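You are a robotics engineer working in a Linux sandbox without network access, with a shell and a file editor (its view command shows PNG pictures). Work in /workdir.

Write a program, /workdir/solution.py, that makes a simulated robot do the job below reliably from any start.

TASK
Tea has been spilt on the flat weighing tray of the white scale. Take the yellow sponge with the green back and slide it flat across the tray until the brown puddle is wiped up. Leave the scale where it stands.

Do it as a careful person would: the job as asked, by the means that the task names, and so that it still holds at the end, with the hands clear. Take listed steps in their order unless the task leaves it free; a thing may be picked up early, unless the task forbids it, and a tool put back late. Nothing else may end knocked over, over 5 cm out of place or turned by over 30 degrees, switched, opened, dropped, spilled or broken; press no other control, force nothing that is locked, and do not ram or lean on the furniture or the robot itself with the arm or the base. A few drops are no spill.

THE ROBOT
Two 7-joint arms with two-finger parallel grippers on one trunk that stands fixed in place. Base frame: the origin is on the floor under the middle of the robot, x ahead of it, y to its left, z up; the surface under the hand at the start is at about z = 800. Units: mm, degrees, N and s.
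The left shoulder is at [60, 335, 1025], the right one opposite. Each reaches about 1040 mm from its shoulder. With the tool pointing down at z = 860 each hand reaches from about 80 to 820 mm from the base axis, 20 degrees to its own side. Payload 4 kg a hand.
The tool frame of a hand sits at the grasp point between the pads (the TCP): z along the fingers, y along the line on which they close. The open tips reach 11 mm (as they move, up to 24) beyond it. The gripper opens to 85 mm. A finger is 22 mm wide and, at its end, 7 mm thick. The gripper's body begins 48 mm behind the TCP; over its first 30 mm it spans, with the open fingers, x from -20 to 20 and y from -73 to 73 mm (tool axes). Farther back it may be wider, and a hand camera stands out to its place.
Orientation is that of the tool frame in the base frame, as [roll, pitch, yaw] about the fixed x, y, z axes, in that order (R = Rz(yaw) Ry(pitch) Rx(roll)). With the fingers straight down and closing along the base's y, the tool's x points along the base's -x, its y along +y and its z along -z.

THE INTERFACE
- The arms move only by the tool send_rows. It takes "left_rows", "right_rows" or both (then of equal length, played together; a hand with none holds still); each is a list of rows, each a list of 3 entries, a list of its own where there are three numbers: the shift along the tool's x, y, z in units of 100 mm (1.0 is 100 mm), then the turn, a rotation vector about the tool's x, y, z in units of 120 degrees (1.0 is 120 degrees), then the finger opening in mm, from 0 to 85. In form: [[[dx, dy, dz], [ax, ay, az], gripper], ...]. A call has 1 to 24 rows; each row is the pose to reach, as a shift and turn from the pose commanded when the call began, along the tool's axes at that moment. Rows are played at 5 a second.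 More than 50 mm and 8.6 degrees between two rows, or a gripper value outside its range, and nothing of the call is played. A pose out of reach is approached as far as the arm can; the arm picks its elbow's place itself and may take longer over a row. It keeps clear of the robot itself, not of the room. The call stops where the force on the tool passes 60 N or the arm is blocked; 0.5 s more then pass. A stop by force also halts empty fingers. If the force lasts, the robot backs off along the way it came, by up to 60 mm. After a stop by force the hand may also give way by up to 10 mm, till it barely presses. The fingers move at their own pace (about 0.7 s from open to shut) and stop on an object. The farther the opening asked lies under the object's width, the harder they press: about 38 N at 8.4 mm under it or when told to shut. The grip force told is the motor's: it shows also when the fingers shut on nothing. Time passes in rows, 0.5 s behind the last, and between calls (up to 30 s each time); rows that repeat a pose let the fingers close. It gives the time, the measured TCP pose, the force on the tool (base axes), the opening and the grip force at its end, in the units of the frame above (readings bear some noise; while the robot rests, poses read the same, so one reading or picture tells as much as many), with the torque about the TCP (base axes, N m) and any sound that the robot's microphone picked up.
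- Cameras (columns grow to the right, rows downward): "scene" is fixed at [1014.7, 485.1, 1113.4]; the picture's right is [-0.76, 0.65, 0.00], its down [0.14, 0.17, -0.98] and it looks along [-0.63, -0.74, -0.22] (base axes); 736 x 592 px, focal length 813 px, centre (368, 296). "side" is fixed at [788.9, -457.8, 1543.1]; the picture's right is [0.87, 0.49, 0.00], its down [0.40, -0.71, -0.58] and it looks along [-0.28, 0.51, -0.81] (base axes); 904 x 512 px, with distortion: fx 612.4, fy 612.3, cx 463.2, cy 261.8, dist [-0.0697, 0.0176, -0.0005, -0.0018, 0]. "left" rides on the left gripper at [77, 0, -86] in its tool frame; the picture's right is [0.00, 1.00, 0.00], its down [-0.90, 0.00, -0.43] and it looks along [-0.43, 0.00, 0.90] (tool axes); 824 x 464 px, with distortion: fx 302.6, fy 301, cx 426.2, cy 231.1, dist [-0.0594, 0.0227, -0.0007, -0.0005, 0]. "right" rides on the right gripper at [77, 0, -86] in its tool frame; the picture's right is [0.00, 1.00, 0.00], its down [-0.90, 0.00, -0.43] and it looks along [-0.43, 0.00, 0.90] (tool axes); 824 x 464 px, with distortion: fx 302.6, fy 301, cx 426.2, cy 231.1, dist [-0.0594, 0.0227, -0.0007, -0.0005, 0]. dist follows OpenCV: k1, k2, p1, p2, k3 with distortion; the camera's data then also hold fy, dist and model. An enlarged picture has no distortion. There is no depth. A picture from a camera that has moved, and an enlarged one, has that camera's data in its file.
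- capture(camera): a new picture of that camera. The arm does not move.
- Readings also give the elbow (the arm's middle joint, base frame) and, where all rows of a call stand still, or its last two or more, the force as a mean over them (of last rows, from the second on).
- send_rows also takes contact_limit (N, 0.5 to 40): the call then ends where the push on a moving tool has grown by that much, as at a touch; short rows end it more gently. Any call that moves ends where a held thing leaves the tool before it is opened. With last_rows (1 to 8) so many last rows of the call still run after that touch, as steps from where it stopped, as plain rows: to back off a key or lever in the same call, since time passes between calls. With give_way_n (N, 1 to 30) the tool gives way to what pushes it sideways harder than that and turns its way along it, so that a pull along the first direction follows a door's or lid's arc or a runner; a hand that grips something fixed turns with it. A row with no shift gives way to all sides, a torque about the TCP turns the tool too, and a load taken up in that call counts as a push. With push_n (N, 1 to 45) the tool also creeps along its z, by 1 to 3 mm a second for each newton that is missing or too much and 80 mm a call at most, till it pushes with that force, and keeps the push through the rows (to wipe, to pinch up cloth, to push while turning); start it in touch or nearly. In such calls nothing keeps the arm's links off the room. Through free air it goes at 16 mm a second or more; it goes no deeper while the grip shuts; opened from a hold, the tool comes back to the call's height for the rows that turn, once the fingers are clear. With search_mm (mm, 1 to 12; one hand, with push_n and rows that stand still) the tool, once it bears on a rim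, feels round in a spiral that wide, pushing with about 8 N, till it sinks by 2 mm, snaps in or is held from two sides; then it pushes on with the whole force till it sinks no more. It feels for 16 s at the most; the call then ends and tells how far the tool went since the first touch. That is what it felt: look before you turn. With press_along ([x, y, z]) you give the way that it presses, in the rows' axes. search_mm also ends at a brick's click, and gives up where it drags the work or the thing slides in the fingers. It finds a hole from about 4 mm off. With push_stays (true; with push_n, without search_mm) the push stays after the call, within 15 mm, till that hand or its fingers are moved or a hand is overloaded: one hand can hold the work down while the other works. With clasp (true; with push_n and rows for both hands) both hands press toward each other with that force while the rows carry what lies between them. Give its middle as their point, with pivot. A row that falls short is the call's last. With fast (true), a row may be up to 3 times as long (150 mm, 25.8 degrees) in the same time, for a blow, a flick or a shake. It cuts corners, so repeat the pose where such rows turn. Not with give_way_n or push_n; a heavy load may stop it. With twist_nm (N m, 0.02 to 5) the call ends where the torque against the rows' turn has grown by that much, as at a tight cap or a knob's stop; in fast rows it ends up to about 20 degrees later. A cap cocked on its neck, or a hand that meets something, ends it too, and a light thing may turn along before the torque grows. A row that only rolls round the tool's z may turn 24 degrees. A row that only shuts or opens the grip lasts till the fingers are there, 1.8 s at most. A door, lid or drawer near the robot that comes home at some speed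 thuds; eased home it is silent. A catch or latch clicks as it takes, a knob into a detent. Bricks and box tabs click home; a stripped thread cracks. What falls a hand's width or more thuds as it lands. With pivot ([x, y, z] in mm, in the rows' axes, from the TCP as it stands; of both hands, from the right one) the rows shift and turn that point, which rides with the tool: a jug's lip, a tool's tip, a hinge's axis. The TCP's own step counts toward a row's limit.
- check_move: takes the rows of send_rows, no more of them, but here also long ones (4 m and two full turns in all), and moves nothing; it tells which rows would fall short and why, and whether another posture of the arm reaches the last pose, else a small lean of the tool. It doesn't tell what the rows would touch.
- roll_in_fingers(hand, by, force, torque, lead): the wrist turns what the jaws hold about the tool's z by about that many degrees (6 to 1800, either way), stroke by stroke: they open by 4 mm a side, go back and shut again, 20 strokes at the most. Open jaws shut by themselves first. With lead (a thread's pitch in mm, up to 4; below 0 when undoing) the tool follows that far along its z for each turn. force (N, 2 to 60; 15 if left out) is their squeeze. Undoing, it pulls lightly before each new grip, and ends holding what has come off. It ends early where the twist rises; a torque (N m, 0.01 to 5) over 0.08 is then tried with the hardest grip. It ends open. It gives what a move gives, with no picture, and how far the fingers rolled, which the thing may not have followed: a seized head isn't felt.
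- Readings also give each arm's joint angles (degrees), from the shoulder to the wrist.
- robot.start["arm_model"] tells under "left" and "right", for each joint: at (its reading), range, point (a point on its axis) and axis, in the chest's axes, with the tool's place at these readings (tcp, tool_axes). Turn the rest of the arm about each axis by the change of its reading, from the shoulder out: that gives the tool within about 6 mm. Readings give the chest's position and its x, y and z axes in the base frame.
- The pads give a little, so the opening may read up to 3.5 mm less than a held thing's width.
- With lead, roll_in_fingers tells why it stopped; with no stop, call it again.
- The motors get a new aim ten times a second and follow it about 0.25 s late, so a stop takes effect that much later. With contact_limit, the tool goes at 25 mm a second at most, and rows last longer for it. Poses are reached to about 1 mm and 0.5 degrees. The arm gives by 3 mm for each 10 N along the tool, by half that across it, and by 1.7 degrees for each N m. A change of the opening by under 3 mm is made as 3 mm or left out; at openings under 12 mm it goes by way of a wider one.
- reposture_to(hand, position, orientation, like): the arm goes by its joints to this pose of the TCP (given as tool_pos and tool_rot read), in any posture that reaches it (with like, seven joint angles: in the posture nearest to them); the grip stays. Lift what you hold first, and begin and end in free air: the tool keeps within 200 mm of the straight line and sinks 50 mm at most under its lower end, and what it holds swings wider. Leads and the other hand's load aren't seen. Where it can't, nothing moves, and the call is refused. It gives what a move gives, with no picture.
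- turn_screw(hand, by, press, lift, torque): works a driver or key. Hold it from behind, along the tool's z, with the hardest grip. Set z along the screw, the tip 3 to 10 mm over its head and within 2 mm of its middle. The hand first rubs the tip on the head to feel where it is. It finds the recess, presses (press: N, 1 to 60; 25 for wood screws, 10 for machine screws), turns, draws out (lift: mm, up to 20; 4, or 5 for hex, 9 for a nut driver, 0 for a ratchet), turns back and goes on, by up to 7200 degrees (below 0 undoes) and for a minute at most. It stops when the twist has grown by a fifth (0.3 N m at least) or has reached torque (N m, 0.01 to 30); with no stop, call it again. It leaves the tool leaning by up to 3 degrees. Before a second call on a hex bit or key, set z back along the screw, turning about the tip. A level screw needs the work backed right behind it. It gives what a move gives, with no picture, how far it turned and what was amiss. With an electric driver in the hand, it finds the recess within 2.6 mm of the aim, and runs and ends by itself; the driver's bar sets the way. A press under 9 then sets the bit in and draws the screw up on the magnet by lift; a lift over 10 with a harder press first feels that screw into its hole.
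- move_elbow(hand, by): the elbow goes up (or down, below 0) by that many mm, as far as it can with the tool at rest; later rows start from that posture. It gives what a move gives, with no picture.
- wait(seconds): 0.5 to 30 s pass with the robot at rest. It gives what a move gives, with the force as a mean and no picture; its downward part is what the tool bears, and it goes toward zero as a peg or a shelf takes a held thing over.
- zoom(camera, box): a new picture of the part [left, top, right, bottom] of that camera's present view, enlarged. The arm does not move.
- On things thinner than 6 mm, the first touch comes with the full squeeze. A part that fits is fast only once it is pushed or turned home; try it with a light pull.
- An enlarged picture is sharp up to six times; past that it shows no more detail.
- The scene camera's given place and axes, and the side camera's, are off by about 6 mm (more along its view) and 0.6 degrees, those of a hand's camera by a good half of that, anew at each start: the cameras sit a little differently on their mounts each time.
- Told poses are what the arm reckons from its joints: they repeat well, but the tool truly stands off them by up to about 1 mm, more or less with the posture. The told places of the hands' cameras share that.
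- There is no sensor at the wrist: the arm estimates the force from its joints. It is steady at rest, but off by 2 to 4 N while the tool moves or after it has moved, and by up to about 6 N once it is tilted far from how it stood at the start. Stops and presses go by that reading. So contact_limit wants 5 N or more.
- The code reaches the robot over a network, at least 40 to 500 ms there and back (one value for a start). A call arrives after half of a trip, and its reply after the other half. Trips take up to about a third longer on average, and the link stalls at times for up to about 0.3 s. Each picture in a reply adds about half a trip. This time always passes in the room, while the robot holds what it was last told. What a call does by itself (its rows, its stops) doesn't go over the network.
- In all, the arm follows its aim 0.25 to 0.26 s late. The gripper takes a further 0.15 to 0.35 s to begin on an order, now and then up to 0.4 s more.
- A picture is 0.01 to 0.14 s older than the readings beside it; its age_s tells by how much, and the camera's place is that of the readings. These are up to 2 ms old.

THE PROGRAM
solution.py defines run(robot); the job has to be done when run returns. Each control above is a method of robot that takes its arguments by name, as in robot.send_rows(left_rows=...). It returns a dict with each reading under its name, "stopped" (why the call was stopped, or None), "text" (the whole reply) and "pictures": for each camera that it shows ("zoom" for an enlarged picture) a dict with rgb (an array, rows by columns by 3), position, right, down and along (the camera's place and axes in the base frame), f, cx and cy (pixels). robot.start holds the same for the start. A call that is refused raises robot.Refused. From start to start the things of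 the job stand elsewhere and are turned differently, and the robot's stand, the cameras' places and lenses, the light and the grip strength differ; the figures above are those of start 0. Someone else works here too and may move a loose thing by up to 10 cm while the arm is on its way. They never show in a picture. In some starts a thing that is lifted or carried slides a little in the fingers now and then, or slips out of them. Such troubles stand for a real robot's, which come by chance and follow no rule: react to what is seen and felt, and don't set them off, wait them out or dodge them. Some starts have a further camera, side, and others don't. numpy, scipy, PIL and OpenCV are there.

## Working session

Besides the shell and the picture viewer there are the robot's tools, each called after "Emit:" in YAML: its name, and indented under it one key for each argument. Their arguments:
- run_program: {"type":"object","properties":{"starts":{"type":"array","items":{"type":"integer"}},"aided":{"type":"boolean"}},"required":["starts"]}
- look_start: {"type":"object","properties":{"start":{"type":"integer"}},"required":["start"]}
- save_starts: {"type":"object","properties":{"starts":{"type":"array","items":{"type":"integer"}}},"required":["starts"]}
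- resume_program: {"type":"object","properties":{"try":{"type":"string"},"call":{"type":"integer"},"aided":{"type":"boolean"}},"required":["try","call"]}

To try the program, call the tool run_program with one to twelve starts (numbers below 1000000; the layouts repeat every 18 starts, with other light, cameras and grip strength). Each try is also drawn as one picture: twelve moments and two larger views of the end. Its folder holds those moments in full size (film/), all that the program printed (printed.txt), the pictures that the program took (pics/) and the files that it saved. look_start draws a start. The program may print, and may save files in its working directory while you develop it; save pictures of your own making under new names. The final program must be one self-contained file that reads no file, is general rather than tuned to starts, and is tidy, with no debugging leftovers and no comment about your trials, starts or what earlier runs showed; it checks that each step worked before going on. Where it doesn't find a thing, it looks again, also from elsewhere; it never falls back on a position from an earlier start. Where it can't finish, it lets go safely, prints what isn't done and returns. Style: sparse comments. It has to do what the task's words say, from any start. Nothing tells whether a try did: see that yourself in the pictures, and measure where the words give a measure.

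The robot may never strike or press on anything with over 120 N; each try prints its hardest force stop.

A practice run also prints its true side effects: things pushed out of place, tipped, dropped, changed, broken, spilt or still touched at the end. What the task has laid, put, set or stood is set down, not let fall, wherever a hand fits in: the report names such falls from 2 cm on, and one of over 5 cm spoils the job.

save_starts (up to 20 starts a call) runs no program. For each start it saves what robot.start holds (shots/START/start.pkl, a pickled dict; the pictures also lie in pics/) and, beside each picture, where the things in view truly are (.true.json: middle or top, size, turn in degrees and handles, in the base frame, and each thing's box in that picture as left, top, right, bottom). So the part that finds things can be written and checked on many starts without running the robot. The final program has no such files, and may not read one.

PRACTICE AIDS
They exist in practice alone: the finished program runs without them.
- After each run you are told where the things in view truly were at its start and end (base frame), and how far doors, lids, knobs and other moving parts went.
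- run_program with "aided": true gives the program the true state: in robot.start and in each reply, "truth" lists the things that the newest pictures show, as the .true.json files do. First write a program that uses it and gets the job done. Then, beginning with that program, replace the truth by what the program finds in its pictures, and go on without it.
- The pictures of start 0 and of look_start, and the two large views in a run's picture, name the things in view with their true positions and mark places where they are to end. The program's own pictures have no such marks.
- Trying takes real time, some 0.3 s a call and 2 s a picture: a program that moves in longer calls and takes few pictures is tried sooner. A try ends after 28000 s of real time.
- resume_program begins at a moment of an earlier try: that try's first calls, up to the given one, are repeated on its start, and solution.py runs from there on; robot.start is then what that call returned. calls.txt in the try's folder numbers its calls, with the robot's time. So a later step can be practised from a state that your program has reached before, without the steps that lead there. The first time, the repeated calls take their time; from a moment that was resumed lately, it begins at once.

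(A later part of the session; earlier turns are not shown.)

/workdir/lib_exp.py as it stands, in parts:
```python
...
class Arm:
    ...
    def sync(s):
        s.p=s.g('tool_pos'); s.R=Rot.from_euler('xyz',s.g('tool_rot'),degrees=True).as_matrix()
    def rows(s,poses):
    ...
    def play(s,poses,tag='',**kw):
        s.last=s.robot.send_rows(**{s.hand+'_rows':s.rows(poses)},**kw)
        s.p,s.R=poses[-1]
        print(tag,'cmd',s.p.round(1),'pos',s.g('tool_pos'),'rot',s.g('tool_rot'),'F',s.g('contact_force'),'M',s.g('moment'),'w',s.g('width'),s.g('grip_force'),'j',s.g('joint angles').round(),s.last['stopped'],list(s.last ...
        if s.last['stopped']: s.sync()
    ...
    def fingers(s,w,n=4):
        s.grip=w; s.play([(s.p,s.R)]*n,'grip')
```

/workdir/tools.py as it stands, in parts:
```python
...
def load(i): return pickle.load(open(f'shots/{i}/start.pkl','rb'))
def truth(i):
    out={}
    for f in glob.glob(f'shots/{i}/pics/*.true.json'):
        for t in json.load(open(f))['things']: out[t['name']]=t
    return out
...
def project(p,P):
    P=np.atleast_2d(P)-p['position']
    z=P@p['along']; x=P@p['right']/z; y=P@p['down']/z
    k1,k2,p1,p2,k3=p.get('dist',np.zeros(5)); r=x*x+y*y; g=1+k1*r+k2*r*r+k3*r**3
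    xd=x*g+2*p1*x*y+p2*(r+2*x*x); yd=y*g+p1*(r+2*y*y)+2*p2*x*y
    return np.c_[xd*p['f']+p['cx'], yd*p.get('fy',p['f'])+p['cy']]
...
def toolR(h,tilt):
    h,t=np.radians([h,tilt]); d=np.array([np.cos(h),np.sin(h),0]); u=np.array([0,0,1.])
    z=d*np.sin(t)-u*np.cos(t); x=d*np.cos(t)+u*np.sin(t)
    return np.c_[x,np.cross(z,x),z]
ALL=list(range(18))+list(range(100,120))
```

View /workdir/viz/a.png

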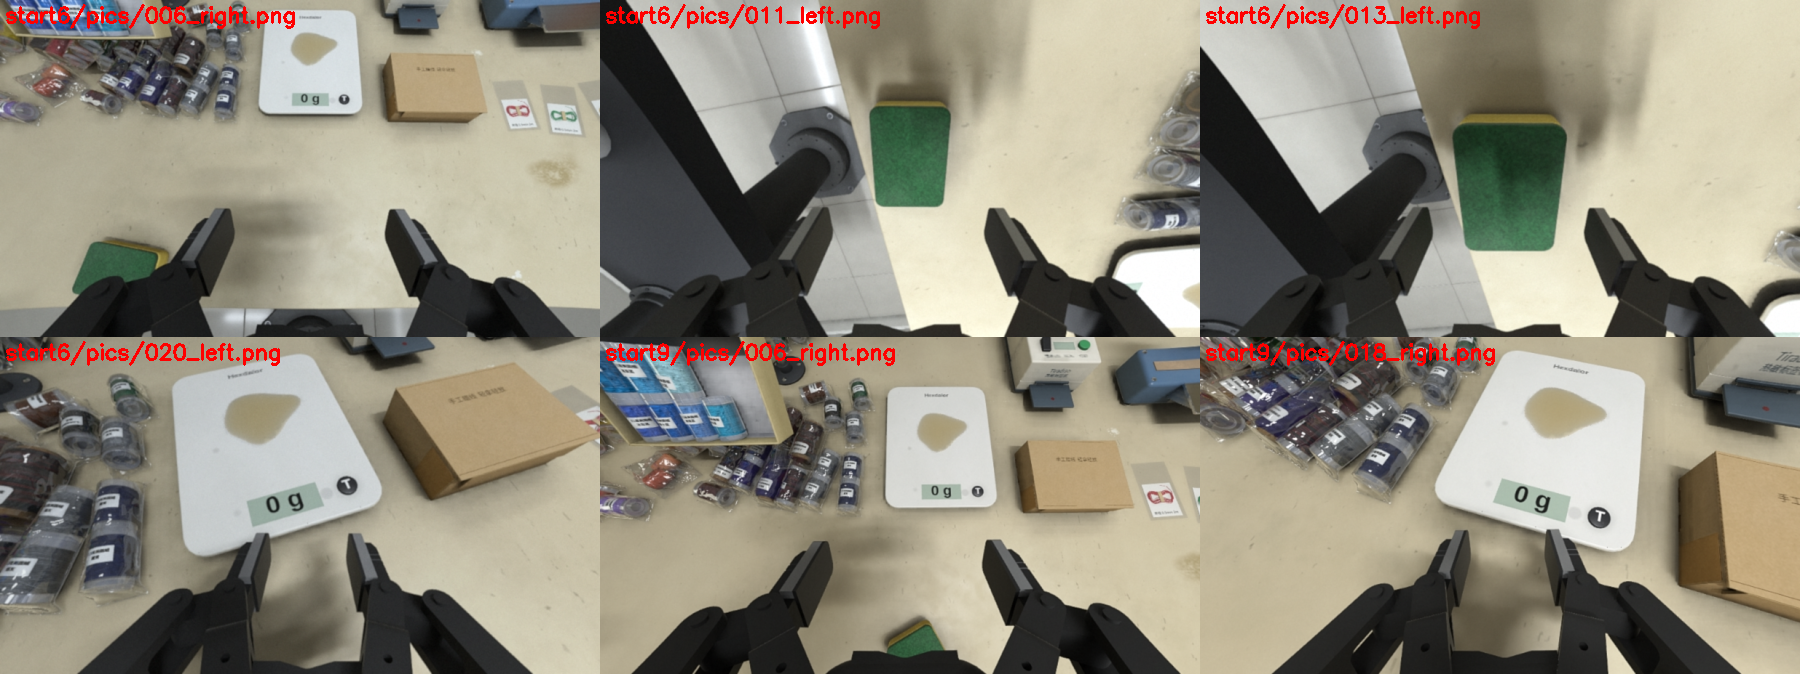

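```bash
cd /workdir; cat > core.py <<'EOF'
"""Wipe the tea off the scale's tray with the sponge, then put the sponge back.

The tray lies beyond the reach of an upright hand, so the sponge is gripped with
the hand leaning along the sponge's length and the hand camera on top.
"""
from dataclasses import dataclass, field
from typing import NamedTuple

import cv2
import numpy as np
from scipy.spatial.transform import Rotation

TABLE_Z = 800.0
SPONGE_LENGTH, SPONGE_WIDTH, SPONGE_HEIGHT = 90.0, 60.0, 32.0
TRAY_LENGTH, TRAY_WIDTH = 220.0, 170.0
TRAY_Z = TABLE_Z + 18.0

SIDE = {"left": 1, "right": -1}
SHOULDER = np.array([60.0, 335.0, 1025.0])
WRIST_TO_TCP = 310.0
READY_JOINTS = [-25, 22, -30, 80, 10, 85, -5]
OPEN, PINCH = 80.0, 45.0

CARRY_HEIGHT = 35.0
WIPE_SKEW = 18.0
WIPE_FORCE = 5.0
MAX_ROUNDS = 12


class Retry(Exception):
    """A step did not work; let go, look again and start it anew."""


class GiveUp(Exception):
    """The job cannot be finished."""


# ---------------------------------------------------------------- geometry

def unit(heading):
    return np.array([np.cos(np.radians(heading)), np.sin(np.radians(heading))])


def wrap(angle, period=360.0):
    return (angle + period / 2) % period - period / 2


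class Pose(NamedTuple):
    """TCP position; the fingers lean from straight down toward the heading."""
    x: float
    y: float
    z: float
    heading: float
    lean: float

    @property
    def position(self):
        return np.array(self[:3])

    @property
    def axes(self):
        turn = Rotation.from_euler("ZYX", [self.heading, -self.lean, 180], degrees=True)
        return turn.as_matrix()

    def shifted(self, ahead=0.0, up=0.0):
        dx, dy = ahead * unit(self.heading)
        return self._replace(x=self.x + dx, y=self.y + dy, z=self.z + up)


@dataclass
class Rect:
    """A level rectangle; its angle is that of the long side."""
    centre: np.ndarray
    angle: float
    length: float
    width: float
    z: float

    @property
    def axes(self):
        return np.array([unit(self.angle), unit(self.angle + 90)])

    def to_local(self, points):
        return (np.asarray(points) - self.centre) @ self.axes.T

    def to_base(self, points):
        return self.centre + np.asarray(points) @ self.axes

    def covers(self, point, margin=0.0):
        half = np.array([self.length, self.width]) / 2
        return bool(np.all(np.abs(self.to_local(point)) < half + margin))

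    def matches(self, other, distance, turn):
        return (np.linalg.norm(self.centre - other.centre) < distance
                and abs(wrap(self.angle - other.angle, 180)) < turn)


@dataclass
class Tray(Rect):
    """The scale's top, with points of its tea and buttons in its own axes."""
    tea: list = field(default_factory=list)
    buttons: list = field(default_factory=list)


def holding_pose(centre, heading, lean, floor):
    """Where the hand is when it holds the sponge flat on a floor at that height."""
    sin, cos = np.sin(np.radians(lean)), np.cos(np.radians(lean))
    lowest_finger_corner = 20 * cos + 11 * sin
    return Pose(*centre, floor + 6 + lowest_finger_corner, heading, lean).shifted(ahead=-7 * sin)


# ------------------------------------------------------------------ vision

def on_plane(picture, pixels, z):
    f, fy = picture["f"], picture.get("fy", picture["f"])
    matrix = np.array([[f, 0, picture["cx"]], [0, fy, picture["cy"]], [0, 0, 1]], float)
    distortion = np.array(picture.get("dist", np.zeros(5)), float)
    pixels = np.asarray(pixels, float).reshape(-1, 1, 2)
    flat = cv2.undistortPoints(pixels, matrix, distortion).reshape(-1, 2)
    rays = flat @ np.array([picture["right"], picture["down"]]) + picture["along"]
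    origin = np.asarray(picture["position"])
    reach = (z - origin[2]) / np.minimum(rays[:, 2], -0.02)
    return (origin[:2] + rays[:, :2] * reach[:, None]).astype(np.float32)


def colours(picture):
    """Brightness, warmth and greenness, each relative to the picture's light parts."""
    rgb = cv2.GaussianBlur(picture["rgb"].astype(np.float32), (0, 0), 0.9) + 4
    red, green, blue = np.log(rgb).transpose(2, 0, 1)
    light = green >= np.percentile(green, 60)
    warmth, greenness = red - blue, green - red
    return (np.exp(green - np.median(green[light])),
            warmth - np.median(warmth[light]),
            greenness - np.median(greenness[light]))


def outlines(mask, min_pixels):
    mask = cv2.morphologyEx(mask.astype(np.uint8), cv2.MORPH_OPEN, np.ones((3, 3), np.uint8))
    found, _ = cv2.findContours(mask, cv2.RETR_EXTERNAL, cv2.CHAIN_APPROX_NONE)
    return [c for c in found if cv2.contourArea(c) >= min_pixels]


def filled(outline, shape):
    return cv2.fillPoly(np.zeros(shape, np.uint8), [outline], 1)


def fit_rect(picture, outline, z):
    """The rectangle round an outline at height z, and the share of it that its hull fills."""
    hull = cv2.convexHull(on_plane(picture, outline, z))
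    centre, (length, width), angle = cv2.minAreaRect(hull)
    if width > length:
        length, width, angle = width, length, angle + 90
    rect = Rect(np.array(centre), wrap(angle, 180), length, width, z)
    return rect, cv2.contourArea(hull) / max(length * width, 1.0)


def green_outlines(picture):
    brightness, warmth, greenness = colours(picture)
    return outlines((greenness > 0.22) & (greenness + warmth > -0.2) & (brightness > 0.07), 120)


def see_sponge(picture, close=False):
    """The sponge's green back. From close by, its apparent size also gives its height."""
    top = TABLE_Z + SPONGE_HEIGHT
    camera_z = picture["position"][2]
    best, best_error = None, 0.1 if close else 0.25
    for outline in green_outlines(picture):
        rect, fill = fit_rect(picture, outline, top)
        scales = np.array([rect.length / SPONGE_LENGTH, rect.width / SPONGE_WIDTH])
        if close:
            rise = (camera_z - top) * (1 - 1 / scales.mean())
            if not -12 < rise < 32:
                continue
            rect, fill = fit_rect(picture, outline, top + rise)
            scales /= scales.mean()
        error = np.abs(scales - 1).max()
        if fill > 0.85 and error < best_error:
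            best, best_error = rect, error
    return best


def held_sponge_mask(picture):
    """The green patch that lies between the fingers."""
    shape = picture["rgb"].shape[:2]
    between_fingers = (float(picture["cx"]), float(picture["cy"]) + 50)
    for outline in green_outlines(picture):
        if cv2.pointPolygonTest(outline, between_fingers, True) > -15:
            return filled(outline, shape)
    return np.zeros(shape, np.uint8)


def see_tray(picture):
    brightness, warmth, greenness = colours(picture)
    best, best_error = None, 0.1
    lit = brightness > 0.55
    for limit in np.arange(np.percentile(warmth[lit], 1), 0.25, 0.03):
        for outline in outlines(lit & (warmth < limit), 2000):
            rect, fill = fit_rect(picture, outline, TRAY_Z)
            error = max(abs(rect.length / TRAY_LENGTH - 1), abs(rect.width / TRAY_WIDTH - 1))
            error += max(0.0, 0.98 - fill)
            if error < best_error:
                best, best_error = (rect, outline), error
    if best is None:
        return None

    rect, outline = best
    tray = Tray(**vars(rect))
    inside = cv2.erode(filled(cv2.convexHull(outline), lit.shape), np.ones((7, 7), np.uint8)) > 0
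    if held_sponge_mask(picture).any():
        inside &= cv2.dilate(held_sponge_mask(picture), np.ones((41, 41), np.uint8)) == 0
    if not inside.any():
        return None
    white = np.median(brightness[inside])
    brown = warmth > np.median(warmth[inside]) + 0.1
    for patch in outlines(inside & brown & (brightness > 0.35 * white), 4):
        tray.tea.extend(tray.to_local(on_plane(picture, patch, TRAY_Z)))
    for patch in outlines(inside & (brightness < 0.5 * white), 30):
        spot, _ = fit_rect(picture, patch, TRAY_Z)
        if 15 < spot.width and spot.length < min(30, 1.3 * spot.width):
            tray.buttons.append(tray.to_local(spot.centre))
    return tray


# ------------------------------------------------------------------ motion

class Arm:
    def __init__(self, robot, hand):
        self.robot, self.hand, self.side = robot, hand, SIDE[hand]
        self.shoulder = SHOULDER * [1, self.side, 1]
        self.park_pose = Pose(500, 400 * self.side, 1080, 0, 0)
        self.reply = robot.start
        self.pose = self.measured_pose()
        self.opening = OPEN
        self.holding = False

    def reading(self, name):
        return np.array(self.reply[f"{self.hand}_{name}"], float)

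    def measured_pose(self):
        _, pitch, yaw = self.reading("tool_rot")
        return Pose(*self.reading("tool_pos"), yaw, -pitch)

    def look(self):
        return self.robot.capture(camera=self.hand)["pictures"][self.hand]

    def rows(self, poses):
        axes = self.pose.axes
        rows = []
        for pose in poses:
            shift = axes.T @ (pose.position - self.pose.position)
            turn = Rotation.from_matrix(axes.T @ pose.axes).as_rotvec(degrees=True)
            rows.append([(shift / 100).tolist(), (turn / 120).tolist(), self.opening])
        return {f"{self.hand}_rows": rows}

    def can_reach(self, poses):
        return "fall short" not in self.robot.check_move(**self.rows(poses))["text"]

    def play(self, poses, **limits):
        """Plays one call; returns whether it ran to its end."""
        self.reply = self.robot.send_rows(**self.rows(poses), **limits)
        stopped = self.reply["stopped"]
        miss = np.linalg.norm(self.reading("tool_pos") - poses[-1].position)
        self.pose = self.measured_pose() if stopped or miss > 20 else poses[-1]
        if self.holding and self.reading("grip_force") < 1.5:
            self.holding = False
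            raise Retry("the sponge slipped out of the fingers")
        return not stopped and miss <= 20

    def try_move(self, goal, speed=200.0, **limits):
        start, change = np.array(self.pose), np.array(goal) - np.array(self.pose)
        turn_step = min(8.0, speed / 20)
        count = 1 + int(max(np.linalg.norm(change[:3]) / (speed / 5),
                            np.linalg.norm(change[3:]) / turn_step))
        poses = [Pose(*(start + change * (k + 1) / count)) for k in range(count)]
        return all(self.play(poses[k:k + 24], **limits) for k in range(0, count, 24))

    def move(self, goal, speed=200.0, **limits):
        if not self.try_move(goal, speed, **limits):
            raise Retry(f"the {self.hand} hand was held up: {self.reply['stopped']}")

    def rise_to(self, z):
        if self.pose.z < z:
            self.move(self.pose._replace(z=z), speed=120)

    def set_fingers(self, opening):
        self.opening = opening
        self.play([self.pose] * 5)

    def upward_force(self):
        self.reply = self.robot.wait(seconds=0.5)
        return self.reading("contact_force")[2]

    def unwind(self):
        """Goes, high above the bench, to a posture with every joint far from its ends."""
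        self.rise_to(1150)
        x, y = self.park_pose[:2]
        self.reply = self.robot.reposture_to(hand=self.hand, position=[x, y, 1150],
                                             orientation=[180, 0, 0], like=READY_JOINTS)
        self.pose = self.measured_pose()

    def park(self):
        if self.pose == self.park_pose:
            return
        self.rise_to(1000)
        self.move(self.park_pose)
        joints = self.reading("joint angles")
        if joints[1] < 0 or np.abs(joints[::2]).max() > 110:
            self.unwind()
            self.move(self.park_pose)
        self.pose = self.measured_pose()
        self.park_pose = self.pose


# --------------------------------------------------------------------- job

class Job:
    def __init__(self, robot):
        self.robot = robot
        self.arms = {hand: Arm(robot, hand) for hand in SIDE}
        self.tray = None
        self.home = None
        self.wiped = False
        self.clean = False
        self.seat = None

    def run(self):
        for arm in self.arms.values():
            arm.unwind()
        trouble = "it took too many rounds"
        for _ in range(MAX_ROUNDS):
            try:
                if self.next_step():
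                    self.park()
                    return
            except (Retry, self.robot.Refused) as error:
                trouble = str(error)
                print(f"Trying again: {trouble}.")
                self.let_go()
        raise GiveUp(trouble)

    def next_step(self):
        """Looks at the bench and does what is due; returns True once nothing is."""
        self.survey()
        sponge = self.find_sponge()
        if self.clean:
            if sponge.matches(self.home, 15, 12):
                return True
            self.relocate(sponge, self.home.centre, self.home.angle)
            return False
        plan = self.plan_wiping_grip(sponge)
        if plan:
            arm, grip = plan
            taken_from = self.pick(arm, grip, sponge)
            self.wipe(arm)
            self.put_down(arm, taken_from)
        else:
            side = 1 if self.tray.centre[1] > 0 else -1
            self.relocate(sponge, self.staging_point(), self.tray.angle - side * WIPE_SKEW)
        return False

    def park(self, but=None):
        for arm in self.arms.values():
            if arm is not but:
                arm.park()

    def look_from(self, hand, pose):
        arm = self.arms[hand]
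        self.park(but=arm)
        arm.rise_to(1000)
        arm.move(pose)
        return arm.look()

    # -- finding things

    def survey(self):
        views = [("right", Pose(560, 0, 1030, 0, 42)), ("right", Pose(560, -170, 1050, 25, 48)),
                 ("left", Pose(520, 90, 1060, -12, 50)), ("right", Pose(640, -60, 1080, 10, 40))]
        for hand, pose in views:
            tray = see_tray(self.look_from(hand, pose))
            if tray and (tray.tea or self.wiped):
                self.note_tray(tray)
                self.clean = not tray.tea
                return
        raise GiveUp("no scale with tea on it was found")

    def note_tray(self, tray):
        if self.tray and not tray.buttons:
            tray.buttons = self.tray.buttons
        self.tray = tray

    def find_sponge(self):
        for arm in sorted(self.arms.values(), key=lambda arm: arm.pose.z):
            sponge = see_sponge(arm.look())
            if sponge:
                return sponge
        for y, lean in ((-150, 0), (150, 0), (-330, 0), (330, 0), (-200, 35), (150, 35)):
            hand = "left" if y > 0 else "right"
            sponge = see_sponge(self.look_from(hand, Pose(510, y, 1070, 0, lean)))
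            if sponge:
                return sponge
        raise GiveUp("the sponge was not found")

    # -- planning

    def staging_point(self):
        return self.tray.to_base([-self.tray.length / 2 - 105, 0])

    def floor_under(self, point):
        return TRAY_Z if self.tray.covers(point, margin=10) else TABLE_Z

    def grips(self, sponge, lean):
        """The comfortable ways to take the sponge with this lean, easiest first."""
        options = []
        for arm in self.arms.values():
            outward = sponge.centre - arm.shoulder[:2]
            bearing = np.degrees(np.arctan2(outward[1], outward[0]))
            twist = wrap(sponge.angle - bearing, 180)
            grip = holding_pose(sponge.centre, bearing + twist, lean, self.floor_under(sponge.centre))
            wrist = grip.position - WRIST_TO_TCP * grip.axes[:, 2]
            stretch = np.linalg.norm(wrist - arm.shoulder)
            in_open_space = wrist[0] > 230 and abs(wrist[1]) < 380 and abs(grip.heading) < 95
            if lean == 0 and stretch < 715:
                options.append((abs(stretch - 450), arm, grip))
            elif lean > 0 and 320 < stretch < 715 and abs(twist) < 70 and in_open_space:
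                options.append((abs(twist), arm, grip))
        return [option[1:] for option in sorted(options, key=lambda option: option[0])]

    def plan_wiping_grip(self, sponge):
        # A leaning hand lies low, so it has to stay on the free bench before the scale.
        depth = self.tray.to_local(sponge.centre)[0]
        across = abs(np.sin(np.radians(sponge.angle - self.tray.angle)))
        if depth + max(45, 70 * across) > -self.tray.length / 2 - 12:
            return None
        for lean in (40, 46):
            for arm, grip in self.grips(sponge, lean):
                self.park(but=arm)
                heading = self.wipe_heading(arm)
                beyond = [self.tray.to_base(point + [20, 0]) for point in self.wipe_path()[-2:]]
                route = [holding_pose(point, heading, lean, TRAY_Z)
                         for point in [self.staging_point(), *beyond]]
                if arm.can_reach([grip.shifted(up=150), grip, *route]):
                    return arm, grip
        return None

    def wipe_heading(self, arm):
        return self.tray.angle - arm.side * WIPE_SKEW

    def wipe_path(self):
        """A zigzag of the sponge's centre from side to side of the tray, clear of the buttons."""
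        tea = np.array(self.tray.tea)
        edge = self.tray.width / 2 - SPONGE_WIDTH / 2
        low, high = -self.tray.length / 2 + 45, self.tray.length / 2 - 45
        side = 1
        for along, across in self.tray.buttons:
            side = -1 if across > 0 else 1
            if along < 0:
                low = max(low, along + 72)
            else:
                high = min(high, along - 72)
        middle = (tea[:, 0].min() + tea[:, 0].max()) / 2
        spread = max(10.0, np.ptp(tea[:, 0]) / 2 - 22)
        lanes = np.linspace(middle - spread, middle + spread, 2 + int(spread / 10))
        lanes = np.clip(lanes, low, high)
        path = [(max(lanes[0] - 30, -self.tray.length / 2 + 55), side * edge)]
        for lane in lanes:
            path += [(lane, side * edge), (lane, -side * edge)]
            side = -side
        return np.array(path)

    # -- handling the sponge

    def pick(self, arm, grip, sponge):
        """Takes the sponge, aiming afresh on the way down; returns the pose it was taken in."""
        self.park(but=arm)
        arm.rise_to(1000)
        arm.move(grip.shifted(ahead=-20, up=170))
        for height in (100, 55):
            for _ in range(4):
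                arm.move(grip.shifted(ahead=-20, up=height), speed=120)
                seen = see_sponge(arm.look(), close=True)
                if seen is None or not seen.matches(sponge, 25, 15):
                    raise Retry("the sponge is no longer where it was")
                floor = TABLE_Z
                if self.tray.covers(seen.centre, margin=SPONGE_LENGTH / 2):
                    floor = np.clip(seen.z - SPONGE_HEIGHT, self.floor_under(seen.centre), TRAY_Z + 3)
                else:
                    seen = see_sponge(arm.look()) or seen
                heading = grip.heading + wrap(seen.angle - grip.heading, 180)
                aimed, grip = grip, holding_pose(seen.centre, heading, grip.lean, floor)
                if np.abs(np.subtract(aimed, grip)).max() < 8:
                    break
        arm.move(grip.shifted(up=35), speed=100)
        arm.move(grip, speed=50, contact_limit=7)
        arm.set_fingers(PINCH)
        self.seat = held_sponge_mask(arm.look())
        if arm.reading("grip_force") < 2 or not self.seat.any():
            raise Retry("the fingers missed the sponge")
        arm.holding = True
        self.home = self.home or seen
        arm.move(grip._replace(z=max(grip.z + 15, self.carry_z(grip.lean))), speed=60)
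        self.check_seat(arm.look())
        return grip

    def carry_z(self, lean):
        return holding_pose((0, 0), 0, lean, TABLE_Z + CARRY_HEIGHT).z

    def check_seat(self, picture):
        now = held_sponge_mask(picture)
        overlap = (now & self.seat).sum() / (now | self.seat).sum()
        print("seat", round(overlap, 3))
        if overlap < 0.7:
            raise Retry("the sponge has shifted in the fingers")

    def carry(self, arm, goal):
        """Carries the sponge low to a point above the goal, turning only over free bench."""
        z = max(arm.pose.z, self.carry_z(goal.lean))
        limit = self.tray.to_local(self.staging_point())[0]

        def drawn_back(pose):
            along, across = self.tray.to_local(pose[:2])
            x, y = self.tray.to_base([min(along, limit), across])
            return pose._replace(x=x, y=y, z=z)

        arm.rise_to(z)
        for pose in (drawn_back(arm.pose), drawn_back(goal), goal._replace(z=z)):
            if np.abs(np.subtract(pose, arm.pose)).max() > 0.5:
                arm.move(pose, speed=100)

    def put_down(self, arm, goal):
        self.carry(arm, goal)
        arm.try_move(goal, speed=40, contact_limit=7)
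        self.release(arm)

    def release(self, arm):
        arm.holding = False
        arm.set_fingers(OPEN)
        arm.rise_to(arm.pose.z + 60)

    def relocate(self, sponge, centre, angle):
        for lean in (0, 20, 40, 50):
            for arm, grip in self.grips(sponge, lean):
                outward = centre - arm.shoulder[:2]
                bearing = np.degrees(np.arctan2(outward[1], outward[0]))
                heading = bearing + wrap(angle - bearing, 180)
                goal = holding_pose(centre, heading, lean, TABLE_Z)
                self.park(but=arm)
                if arm.can_reach([grip.shifted(up=150), grip, goal]):
                    self.pick(arm, grip, sponge)
                    self.put_down(arm, goal)
                    return
        raise GiveUp("no hand can move the sponge from where it lies")

    def let_go(self):
        """Sets a held sponge down before the scale and leaves both hands open and raised."""
        for arm in self.arms.values():
            if arm.holding:
                heading = arm.pose.heading if arm.pose.lean < 10 else self.wipe_heading(arm)
                try:
                    self.put_down(arm, holding_pose(self.staging_point(), heading, self.lean, TABLE_Z))
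                except Retry as error:
                    print(f"While setting the sponge down: {error}.")
            if arm.opening != OPEN:
                self.release(arm)

    # -- wiping

    def wipe(self, arm):
        lean = arm.pose.lean
        for _ in range(4):
            self.inspect(arm, lean)
            if not self.tray.tea:
                return
            path = [holding_pose(self.tray.to_base(point), self.wipe_heading(arm), lean, TRAY_Z)
                    for point in self.wipe_path()]
            arm.move(path[0]._replace(z=arm.pose.z), speed=80)
            self.press(arm, path[0])
            for pose in path[1:] + path[-2:0:-1]:
                arm.move(pose._replace(z=arm.pose.z), speed=45)
                self.wiped = True
            arm.rise_to(self.carry_z(lean))

    def inspect(self, arm, lean):
        """Looks over the sponge at the tray from just before the scale."""
        before = self.tray.to_base([-self.tray.length / 2 - 48, 0])
        level = holding_pose(before, self.wipe_heading(arm), lean, TABLE_Z + CARRY_HEIGHT)
        if self.tray.covers(arm.pose[:2]):
            arm.move(level, speed=80)
        else:
            self.carry(arm, level)
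        for up in (6, 35):
            arm.move(level._replace(lean=51).shifted(up=up), speed=80)
            picture = arm.look()
            tray = see_tray(picture)
            if tray:
                break
        arm.move(level, speed=80)
        self.check_seat(picture)
        if tray is None or not (tray.tea or self.wiped):
            raise Retry("the puddle is no longer where it was")
        self.note_tray(tray)

    def press(self, arm, touch):
        """Lowers the sponge in small steps until it bears on the tray."""
        arm.move(touch.shifted(up=12), speed=40)
        free = arm.upward_force()
        for depth in range(-6, 11, 2):
            arm.move(touch.shifted(up=-depth), speed=25)
            push = arm.upward_force() - free
            give = arm.reading("tool_pos")[2] - arm.pose.z
            if push > WIPE_FORCE and give > 3:
                return
        if push < 2 and give < 2:
            raise Retry("the sponge does not bear on the tray")


def run(robot):
    job = Job(robot)
    try:
        job.run()
        print("The tea is wiped up and the sponge is back in its place.")
    except (GiveUp, Retry, robot.Refused) as error:
        left_undone = "the sponge is not put back" if job.clean else "the tea is not wiped up"
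        print(f"Not done: {left_undone} ({error}).")
        try:
            job.let_go()
            job.park()
        except (Retry, robot.Refused) as error:
            print(f"The hands could not be cleared ({error}).")
EOF
python3 - <<'EOF'
import re
s=open('/workdir/core.py').read()
s=s.replace("        arm.holding = True\n","        arm.holding = True\n        self.lean = grip.lean\n").replace("        self.seat = None\n","        self.seat = None\n        self.lean = 0\n")
open('/workdir/core.py','w').write(s)
EOF
cat > devlog.py <<'EOF'


_run = run
class _Log:
    def __init__(s, r): s._r = r; s.start = r.start; s.Refused = r.Refused; s.n = 0; s.lines = []
    def __getattr__(s, name):
        import inspect
        def call(**kw):
            s.n += 1
            who = '>'.join(f.function for f in inspect.stack()[1:8][::-1] if f.function not in ('play', 'try_move', '<genexpr>', 'run', '_run', 'next_step'))
            r = getattr(s._r, name)(**kw)
            hand = kw.get('hand') or kw.get('camera') or next((k[:-5] for k in kw if k.endswith('_rows')), None) or s.hand
            s.hand = hand
            line = f"{s.n} {name} {hand} {who} "
            if hand + '_tool_pos' in r:
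                g = lambda k: np.round(r[hand + '_' + k], 1).tolist()
                line += f"t={r['time_s']} p={g('tool_pos')} r={g('tool_rot')} F={g('contact_force')} w={g('width')} g={g('grip_force')} j={[int(x) for x in g('joint angles')]} {r['stopped'] or ''}"
                line += ' '.join(l for l in r['text'].split('\n') if 'sound' in l or 'heard' in l or 'short' in l)
            elif name == 'check_move': line += r['text']
            s.lines.append(line)
            return r
        return call
def run(robot):
    import builtins
    global print
    L = _Log(robot)
    def print(*a):
        L.lines.append('## ' + ' '.join(map(str, a)))
        if not str(a[0]).startswith(('seat', 'dbg')): builtins.print(*a)
    try: _run(L)
    finally: open('log.txt', 'w').write('\n'.join(L.lines) + '\n')
EOF
cat >> tools.py <<'EOF'
def pic(path):
    p=json.load(open(path[:-4]+'.json')); p={k:(np.array(v) if isinstance(v,list) else v) for k,v in p.items()}
    p['rgb']=cv2.imread(path)[:,:,::-1].copy(); return p
EOF
python3 - <<'EOF'
import sys; sys.path.insert(0,'/workdir')
from tools import *; import core, time
print(np.abs(core.Pose(0,0,0,33,40).axes-toolR(33,40)).max())
def f(r): return None if r is None else (r.centre.round(1).tolist(),round(r.angle,1),round(r.length,1),round(r.width,1),round(float(r.z),1))
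for path in sorted(glob.glob('runs/00[25]*/pics/*_[lr]*.png')):
    if '000_' in path: continue
    p=pic(path); t0=time.time(); t=core.see_tray(p); dt=time.time()-t0
    print(path[5:],'S',f(core.see_sponge(p)),f(core.see_sponge(p,True)),'T',f(t), t and (len(t.tea) and (np.min(t.tea,0).round().tolist(),np.max(t.tea,0).round().tolist()),np.round(t.buttons).tolist()),round(dt,2))
miss=0;err=[]
for i in ALL:
    s=load(i); c=np.array(truth(i)['sponge']['centre'][:2])
    for n in ('left','right'):
        r=core.see_sponge(s['pictures'][n])
        if r is None: miss+=1
        else: err.append(np.linalg.norm(r.centre-c))
print(miss,np.sort(err).round())
EOF
```

```text
1.1102230246251565e-16
002_start0/pics/005_right.png S ([588.2, -217.6], 51.0, 94.6, 64.0, 832.0) ([589.1, -205.6], 51.0, 89.3, 60.4, 847.6) T ([776.9, 0.2], 0.2, 221.3, 170.0, 818.0) (([-16.0, -46.0], [53.0, 33.0]), []) 0.1
002_start0/pics/007_right.png S ([585.8, -221.3], 51.1, 91.5, 62.5, 832.0) ([585.9, -221.2], 51.1, 88.9, 60.8, 837.8) T None None 0.04
002_start0/pics/017_right.png S ([589.5, -218.6], 53.9, 86.2, 58.8, 832.0) ([589.4, -218.6], 53.9, 89.0, 60.7, 828.4) T None None 0.05
002_start0/pics/019_right.png S None None T None None 0.04
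002_start0/pics/024_right.png S ([800.6, -39.9], 15.0, 112.2, 71.9, 832.0) ([801.0, -40.4], 15.0, 91.8, 58.8, 859.2) T None None 0.05
002_start0/pics/044_right.png S ([804.1, -40.3], 15.0, 99.1, 69.3, 832.0) ([804.1, -40.6], 15.0, 87.9, 61.4, 846.6) T None None 0.05
002_start0/pics/047_right.png S ([806.2, 41.8], 17.4, 100.2, 69.2, 832.0) ([806.0, 41.9], 17.4, 88.4, 61.1, 847.1) T None None 0.05
002_start0/pics/051_right.png S None None T ([776.6, 0.5], 0.1, 219.1, 168.1, 818.0) (0, []) 0.08
005_start16/pics/005_right.png S ([377.4, -267.6], -10.2, 92.7, 62.5, 832.0) ([371.8, -270.3], -10.2, 89.5, 60.3, 841.1) T None None 0.05
005_start16/pics/009_right.png S None None T None None 0.05
005_start16/pics/011_right.png S None None T None None 0.05
005_start16/pics/017_right.png S None None T None None 0.04
005_start6/pics/006_right.png S None None T ([826.5, -0.4], -0.1, 219.4, 168.3, 818.0) (([-14.0, -46.0], [53.0, 33.0]), []) 0.06
005_start6/pics/011_left.png S ([480.0, 256.4], 80.3, 92.8, 63.2, 832.0) ([480.5, 259.5], 80.3, 89.0, 60.6, 839.1) T None None 0.05
005_start6/pics/013_left.png S ([480.1, 255.7], 80.4, 93.8, 63.4, 832.0) ([480.7, 259.2], 80.4, 89.4, 60.4, 837.5) T None None 0.04
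005_start6/pics/020_left.png S None None T ([828.3, 2.0], -0.2, 221.5, 169.2, 818.0) (([-17.0, -47.0], [54.0, 34.0]), [[-85.0, -55.0]]) 0.06
005_start9/pics/006_right.png S None None T ([731.0, -44.6], 0.4, 219.8, 169.1, 818.0) (([-15.0, -47.0], [53.0, 32.0]), []) 0.07
005_start9/pics/010_right.png S ([407.1, -16.4], 29.7, 93.0, 63.5, 832.0) ([410.0, -14.9], 29.7, 88.9, 60.7, 839.7) T None None 0.03
005_start9/pics/012_right.png S ([406.7, -16.6], 29.1, 93.7, 63.6, 832.0) ([409.9, -14.9], 29.1, 89.2, 60.6, 837.8) T None None 0.03
005_start9/pics/018_right.png S None None T None None 0.05
4 [ 1.  1.  2.  2.  2.  2.  2.  2.  2.  2.  2.  2.  2.  2.  3.  3.  3.  3.
  3.  3.  3.  3.  3.  4.  4.  4.  4.  4.  4.  4.  4.  4.  4.  4.  4.  4.
  4.  4.  5.  5.  5.  5.  5.  5.  5.  5.  5.  5.  5.  5.  5.  6.  6.  6.
  6.  6.  6.  6.  6.  6.  7.  7.  7.  7.  7.  7.  8.  9. 10. 11. 12. 21.]
```

```bash
cd /workdir; python3 - <<'EOF'
from tools import *; import core
p=pic('runs/005_start9/pics/018_right.png')
b,w,g=core.colours(p); lit=b>.55
for limit in np.arange(np.percentile(w[lit],1),0.25,0.03):
    for o in core.outlines(lit&(w<limit),2000):
        r,f=core.fit_rect(p,o,818); print(round(limit,2),r.centre.round(),round(r.length),round(r.width),round(f,2),end=' | ')
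    print()
print(np.percentile(w[100:150,500:520],[5,50,95]),np.percentile(w[330:360,720:800],[5,50,95]))
p2=pic('runs/005_start6/pics/006_right.png'); b2,w2,g2=core.colours(p2)
print(b2[128:146,464:484].round(1))
EOF
```

```text
-0.2 [717. -46.] 244 166 0.86 | 
-0.17 [718. -46.] 246 169 0.93 | 
-0.14 [719. -46.] 247 170 0.93 | 
-0.11 [719. -46.] 248 171 0.93 | -0.11 [ 913. -260.] 129 77 0.69 | 
-0.08 [719. -46.] 249 172 0.93 | -0.08 [ 903. -263.] 160 79 0.64 | 
-0.05 [720. -45.] 250 173 0.93 | -0.05 [ 897. -260.] 173 80 0.62 | 
-0.02 [721. -49.] 252 180 0.91 | -0.02 [ 898. -259.] 173 81 0.63 | 
0.01 [552. -78.] 30 20 0.75 | 0.01 [512.  65.] 90 57 0.61 | 0.01 [601. -35.] 39 30 0.75 | 0.01 [679. 302.] 103 43 0.73 | 0.01 [ 898. -259.] 172 82 0.63 | 0.01 [694.   2.] 605 362 0.77 | 
0.04 [553. -74.] 39 25 0.76 | 0.04 [676. 302.] 103 44 0.75 | 0.04 [ 903. -247.] 148 104 0.71 | 0.04 [693.   2.] 605 364 0.82 | 
0.07 [554. -73.] 39 29 0.76 | 0.07 [677. 305.] 108 45 0.83 | 0.07 [ 904. -247.] 148 108 0.73 | 0.07 [693.   2.] 605 364 0.82 | 
0.1 [554. -73.] 39 29 0.76 | 0.1 [677. 305.] 108 45 0.83 | 0.1 [ 904. -247.] 148 108 0.73 | 0.1 [693.   2.] 605 364 0.82 | 
0.13 [554. -73.] 39 29 0.76 | 0.13 [677. 305.] 108 45 0.83 | 0.13 [ 904. -247.] 148 108 0.73 | 0.13 [693.   2.] 605 364 0.82 | 
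0.16 [554. -73.] 39 29 0.76 | 0.16 [677. 305.] 108 45 0.83 | 0.16 [ 904. -247.] 148 108 0.73 | 0.16 [693.   2.] 605 364 0.82 | 
0.19 [554. -73.] 39 29 0.76 | 0.19 [677. 305.] 108 45 0.83 | 0.19 [ 904. -247.] 148 108 0.73 | 0.19 [693.   2.] 605 364 0.82 | 
0.22 [554. -73.] 39 29 0.76 | 0.22 [677. 305.] 108 45 0.83 | 0.22 [ 904. -247.] 148 108 0.73 | 0.22 [693.   2.] 605 364 0.82 | 
[-0.20125248  0.04225659  0.14517097] [0.2015295  0.21558642 0.47317387]
[[1.1 1.1 1.1 1.1 1.1 1.1 1.1 1.1 1.1 1.1 1.1 1.1 1.1 1.1 1.1 1.1 1.1 1.1
  1.1 1.1]
 [1.1 1.1 1.1 1.1 1.1 1.  1.  0.9 0.9 0.9 1.  1.  1.1 1.1 1.1 1.1 1.1 1.1
  1.1 1.1]
 [1.1 1.1 1.1 1.  0.9 0.8 0.8 0.7 0.7 0.7 0.8 0.8 0.9 1.  1.1 1.1 1.1 1.1
  1.1 1.1]
 [1.1 1.1 1.  0.9 0.7 0.7 0.7 0.7 0.7 0.7 0.7 0.7 0.7 0.9 1.  1.1 1.1 1.1
  1.1 1.1]
 [1.1 1.  0.9 0.7 0.6 0.6 0.7 0.8 0.8 0.8 0.7 0.6 0.6 0.7 0.8 1.  1.1 1.1
  1.1 1.1]
 [1.  0.9 0.7 0.5 0.4 0.6 0.7 0.9 1.  0.9 0.8 0.6 0.5 0.5 0.7 0.9 1.  1.1
  1.1 1.1]
 [1.  0.8 0.5 0.4 0.4 0.5 0.6 0.8 1.  0.9 0.7 0.5 0.4 0.4 0.5 0.8 1.  1.1
  1.1 1.1]
 [0.9 0.7 0.5 0.3 0.3 0.4 0.5 0.7 0.9 0.9 0.6 0.4 0.3 0.3 0.4 0.6 0.9 1.1
  1.1 1.1]
 [0.9 0.7 0.4 0.3 0.3 0.3 0.5 0.7 0.9 0.8 0.6 0.4 0.3 0.3 0.4 0.6 0.9 1.
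  1.1 1.1]
 [0.9 0.7 0.4 0.3 0.3 0.3 0.5 0.7 0.9 0.8 0.6 0.4 0.3 0.3 0.4 0.6 0.9 1.
  1.1 1.1]
 [0.9 0.7 0.5 0.3 0.3 0.3 0.4 0.6 0.7 0.7 0.5 0.4 0.3 0.3 0.4 0.6 0.9 1.1
  1.1 1.1]
 [1.  0.8 0.6 0.4 0.3 0.3 0.4 0.5 0.6 0.5 0.4 0.4 0.3 0.4 0.5 0.7 1.  1.1
  1.1 1.1]
 [1.  0.9 0.7 0.5 0.4 0.4 0.4 0.4 0.4 0.4 0.4 0.4 0.4 0.4 0.6 0.8 1.  1.1
  1.1 1.1]
 [1.1 1.  0.9 0.7 0.5 0.4 0.4 0.4 0.4 0.4 0.4 0.4 0.5 0.6 0.8 0.9 1.  1.1
  1.1 1.1]
 [1.1 1.1 1.  0.9 0.7 0.6 0.5 0.5 0.5 0.5 0.5 0.5 0.6 0.8 0.9 1.  1.1 1.1
  1.1 1.1]
 [1.1 1.1 1.1 1.  0.9 0.8 0.7 0.7 0.7 0.7 0.7 0.7 0.9 1.  1.  1.1 1.1 1.1
  1.1 1.1]
 [1.1 1.1 1.1 1.1 1.1 1.  1.  0.9 0.9 0.9 0.9 1.  1.  1.1 1.1 1.1 1.1 1.1
  1.1 1.1]
 [1.1 1.1 1.1 1.1 1.1 1.1 1.1 1.1 1.1 1.1 1.1 1.1 1.1 1.1 1.1 1.1 1.1 1.1
  1.1 1.1]]
```

```bash
cd /workdir; python3 - <<'EOF'
s=open('core.py').read()
s=s.replace("= 90.0, 60.0, 32.0","= 92.5, 63.0, 32.0")
s=s.replace('''def outlines(mask, min_pixels):
    mask = cv2.morphologyEx(mask.astype(np.uint8), cv2.MORPH_OPEN, np.ones((3, 3), np.uint8))
''','''def outlines(mask, min_pixels, min_width=3):
    disc = cv2.getStructuringElement(cv2.MORPH_ELLIPSE, (min_width, min_width))
    mask = cv2.morphologyEx(mask.astype(np.uint8), cv2.MORPH_OPEN, disc)
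''')
s=s.replace('''        for outline in outlines(lit & (warmth < limit), 2000):
''','''        for outline in outlines(binary_fill_holes(lit & (warmth < limit)), 2000, min_width=19):
''')
s=s.replace("from scipy.spatial","from scipy.ndimage import binary_fill_holes\nfrom scipy.spatial")
s=s.replace("(brightness < 0.5 * white), 30)","(brightness < 0.68 * white), 30)")
s=s.replace('''        side = 1
        for along, across in self.tray.buttons:
            side = -1 if across > 0 else 1
''','''        side = -1 if sum(across for _, across in self.tray.buttons) > 0 else 1
        for along, _ in self.tray.buttons:
''')
open('core.py','w').write(s)
EOF
cat > check_pics.py <<'EOF'
import sys
from tools import *; import core
def f(r): return None if r is None else (r.centre.round().tolist(),round(r.angle,1),round(r.length),round(r.width))
for path in sorted(sum((glob.glob(a) for a in sys.argv[1:]),[])):
    if '000_' in path: continue
    t=core.see_tray(pic(path))
    if t: print(path[5:],f(t),len(t.tea) and (np.min(t.tea,0).round().tolist(),np.max(t.tea,0).round().tolist()),np.round(t.buttons).tolist())
EOF
python3 check_pics.py 'runs/00[25]*/pics/*_[lr]*.png'; cat core.py devlog.py > solution.py
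```

```text
002_start0/pics/005_right.png ([777.0, 0.0], 0.2, 221, 170) ([-16.0, -46.0], [53.0, 33.0]) [[-83.0, -54.0]]
002_start0/pics/051_right.png ([777.0, 1.0], 0.1, 217, 168) 0 []
005_start6/pics/006_right.png ([827.0, -0.0], -0.1, 219, 168) ([-14.0, -46.0], [53.0, 33.0]) [[-84.0, -55.0]]
005_start6/pics/020_left.png ([828.0, 2.0], -0.2, 222, 169) ([-17.0, -47.0], [54.0, 34.0]) [[-85.0, -55.0]]
005_start9/pics/006_right.png ([731.0, -45.0], 0.4, 220, 169) ([-15.0, -47.0], [53.0, 32.0]) [[-85.0, -56.0]]
005_start9/pics/018_right.png ([730.0, -46.0], 0.7, 223, 169) ([-16.0, -47.0], [56.0, 35.0]) [[-84.0, -55.0]]
```

Emit:
run_program:
  starts: [12,16]

```text
start 12: the program ran to its end; ended at 226 s after 169 calls; force stops 0; side effects: none; picture: runs/006_start12/film.png
truly, at the start (base frame, mm): sponge middle [584.0, 76.0, 816.0]; prussian blue cord spool middle [803.0, 268.0, 922.0], turned -90.0 degrees; whale-fall blue cord spool middle [803.0, 239.0, 922.0], turned -90.0 degrees; iceland blue cord spool middle [803.0, 298.0, 922.0], turned -90.0 degrees; jade blue cord spool middle [803.0, 209.0, 922.0], turned -90.0 degrees; wrapped dusky rose spool middle [750.0, 308.0, 815.0], turned -17.0 degrees; wave blue cord spool middle [832.0, 268.0, 956.0], turned -90.0 degrees; kraft sample tray middle [820.0, 230.0, 944.0], turned -90.0 degrees; moonlight blue cord spool middle [832.0, 238.0, 956.0], turned -90.0 degrees; sea blue cord spool middle [832.0, 297.0, 956.0], turned -90.0 degrees; wrapped striped spool middle [757.0, 182.0, 813.0], turned -106.0 degrees; wrapped purple cone middle [788.0, 215.0, 815.0], turned -100.0 degrees; wrapped lilac spool middle [727.0, 441.0, 814.0], turned 174.0 degrees; wrapped plum spool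 middle [796.0, 296.0, 815.0], turned -111.0 degrees; slate twin pack middle [770.0, 136.0, 814.0], turned -110.0 degrees; purple twin pack middle [803.0, 251.0, 814.0], turned -110.0 degrees
truly, at the end (base frame, mm): sponge middle [583.0, 74.0, 816.0]; spray bottle trigger middle [588.0, -657.0, 1025.0], turned to -0.0 degrees (shut 0.0, open 20.0); wrapped lilac spool middle [727.0, 441.0, 814.0], turned 174.0 degrees; spray bottle middle [620.0, -675.0, 935.0], turned -30.0 degrees; iceland blue cord spool middle [803.0, 298.0, 922.0], turned -90.0 degrees; prussian blue cord spool middle [803.0, 268.0, 922.0], turned -90.0 degrees; red cord sample sachet middle [750.0, -415.0, 801.0], turned -86.0 degrees; sea blue cord spool middle [832.0, 297.0, 956.0], turned -90.0 degrees; green cord sample sachet middle [740.0, -495.0, 801.0], turned -96.0 degrees; wrapped dusky rose spool middle [750.0, 308.0, 815.0], turned -17.0 degrees; wave blue cord spool middle [832.0, 268.0, 956.0], turned -90.0 degrees; whale-fall blue cord spool middle [803.0, 239.0, 922.0], turned -90.0 degrees; mailing box lid middle [756.0, -250.0, 842.0], turned to -0.0 degrees (shut 0.0, open 115.0); moonlight blue cord spool middle [832.0, 238.0, 956.0], turned -90.0 degrees; jade blue cord spool middle [803.0, 209.0, 922.0], turned -90.0 degrees; clear pack of orange cord middle [787.0, 414.0, 815.0], turned -90.0 degrees
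truly, parts that move: mailing box lid turns from 0 (shut) to 115 (open) degrees: -0 at the start, -0 to -0 on the way, -0 at the end; bench scale tare button slides from 0 (shut) to 2 (open) mm: -0 at the start, -0 to -0 on the way, -0 at the end; spray bottle trigger turns from 0 (shut) to 20 (open) degrees: -0 at the start, -0 to -0 on the way, -0 at the end; printer power switch turns from -12 (shut) to 12 (open) degrees: -12 at the start, -12 to -12 on the way, -12 at the end; print button slides from 0 (shut) to 2 (open) mm: -0 at the start, -0 to -0 on the way, -0 at the end; printer lid turns from 0 (shut) to 105 (open) degrees: -0 at the start, -0 to -0 on the way, -0 at the end
Trying again: the puddle is no longer where it was.
Trying again: the puddle is no longer where it was.
The tea is wiped up and the sponge is back in its place.

start 16: the program ran to its end; ended at 193 s after 123 calls; force stops 0; side effects: none; picture: runs/006_start16/film.png
truly, at the start (base frame, mm): sponge middle [382.0, -260.0, 816.0]; spray bottle trigger middle [488.0, -607.0, 1025.0], turned to -0.0 degrees (shut 0.0, open 20.0); red cord sample sachet middle [650.0, -365.0, 801.0], turned -86.0 degrees; green cord sample sachet middle [640.0, -445.0, 801.0], turned -96.0 degrees; mailing box lid middle [656.0, -200.0, 842.0], turned to -0.0 degrees (shut 0.0, open 115.0); spray bottle middle [520.0, -625.0, 935.0], turned -30.0 degrees; kraft mailing box middle [665.0, -200.0, 821.0], turned -90.0 degrees; jade blue cord spool middle [703.0, 259.0, 922.0], turned -90.0 degrees; yellow cord sample sachet middle [650.0, -525.0, 801.0], turned -81.0 degrees; navy twin pack middle [662.0, 140.0, 814.0], turned -93.0 degrees; whale-fall blue cord spool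 middle [703.0, 289.0, 922.0], turned -90.0 degrees; kraft sample tray middle [720.0, 280.0, 944.0], turned -90.0 degrees; slate twin pack middle [670.0, 186.0, 814.0], turned -110.0 degrees; wrapped striped spool middle [657.0, 232.0, 813.0], turned -106.0 degrees; bench scale tare button middle [644.0, -55.0, 819.0], slid to -0.0 (shut 0.0, open 2.0); wrapped purple cone middle [688.0, 265.0, 815.0], turned -100.0 degrees
truly, at the end (base frame, mm): sponge middle [378.0, -259.0, 816.0]; spray bottle trigger middle [488.0, -607.0, 1025.0], turned to -0.0 degrees (shut 0.0, open 20.0); spray bottle middle [520.0, -625.0, 935.0], turned -30.0 degrees; wrapped lilac spool middle [627.0, 491.0, 814.0], turned 174.0 degrees; wrapped dusky rose spool middle [650.0, 358.0, 815.0], turned -17.0 degrees; green cord sample sachet middle [640.0, -445.0, 801.0], turned -96.0 degrees; red cord sample sachet middle [650.0, -365.0, 801.0], turned -86.0 degrees; wrapped coral spool middle [638.0, 536.0, 814.0], turned 72.0 degrees; clear pack of orange cord middle [687.0, 464.0, 815.0], turned -90.0 degrees; wrapped plum spool middle [696.0, 346.0, 815.0], turned -111.0 degrees; yellow cord sample sachet middle [650.0, -525.0, 801.0], turned -81.0 degrees; wrapped purple cone middle [688.0, 265.0, 815.0], turned -100.0 degrees; mailing box lid middle [656.0, -200.0, 842.0], turned to -0.0 degrees (shut 0.0, open 115.0); purple twin pack middle [703.0, 301.0, 814.0], turned -110.0 degrees; wrapped striped spool middle [657.0, 232.0, 813.0], turned -106.0 degrees; kraft mailing box middle [665.0, -200.0, 821.0], turned -90.0 degrees
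truly, parts that move: spray bottle trigger turns from 0 (shut) to 20 (open) degrees: -0 at the start, -0 to -0 on the way, -0 at the end; mailing box lid turns from 0 (shut) to 115 (open) degrees: -0 at the start, -0 to -0 on the way, -0 at the end; bench scale tare button slides from 0 (shut) to 2 (open) mm: -0 at the start, -0 to -0 on the way, -0 at the end; sealer arm turns from 0 (shut) to 24 (open) degrees: -0 at the start, -0 to -0 on the way, -0 at the end; printer power switch turns from -12 (shut) to 12 (open) degrees: -12 at the start, -12 to -12 on the way, -12 at the end; print button slides from 0 (shut) to 2 (open) mm: -0 at the start, -0 to -0 on the way, -0 at the end; printer lid turns from 0 (shut) to 105 (open) degrees: -0 at the start, -0 to -0 on the way, -0 at the end; top stock pedestal drawer slides from 0 (shut) to 455 (open) mm: 0 at the start, 0 to 0 on the way, 0 at the end
The tea is wiped up and the sponge is back in its place.
```

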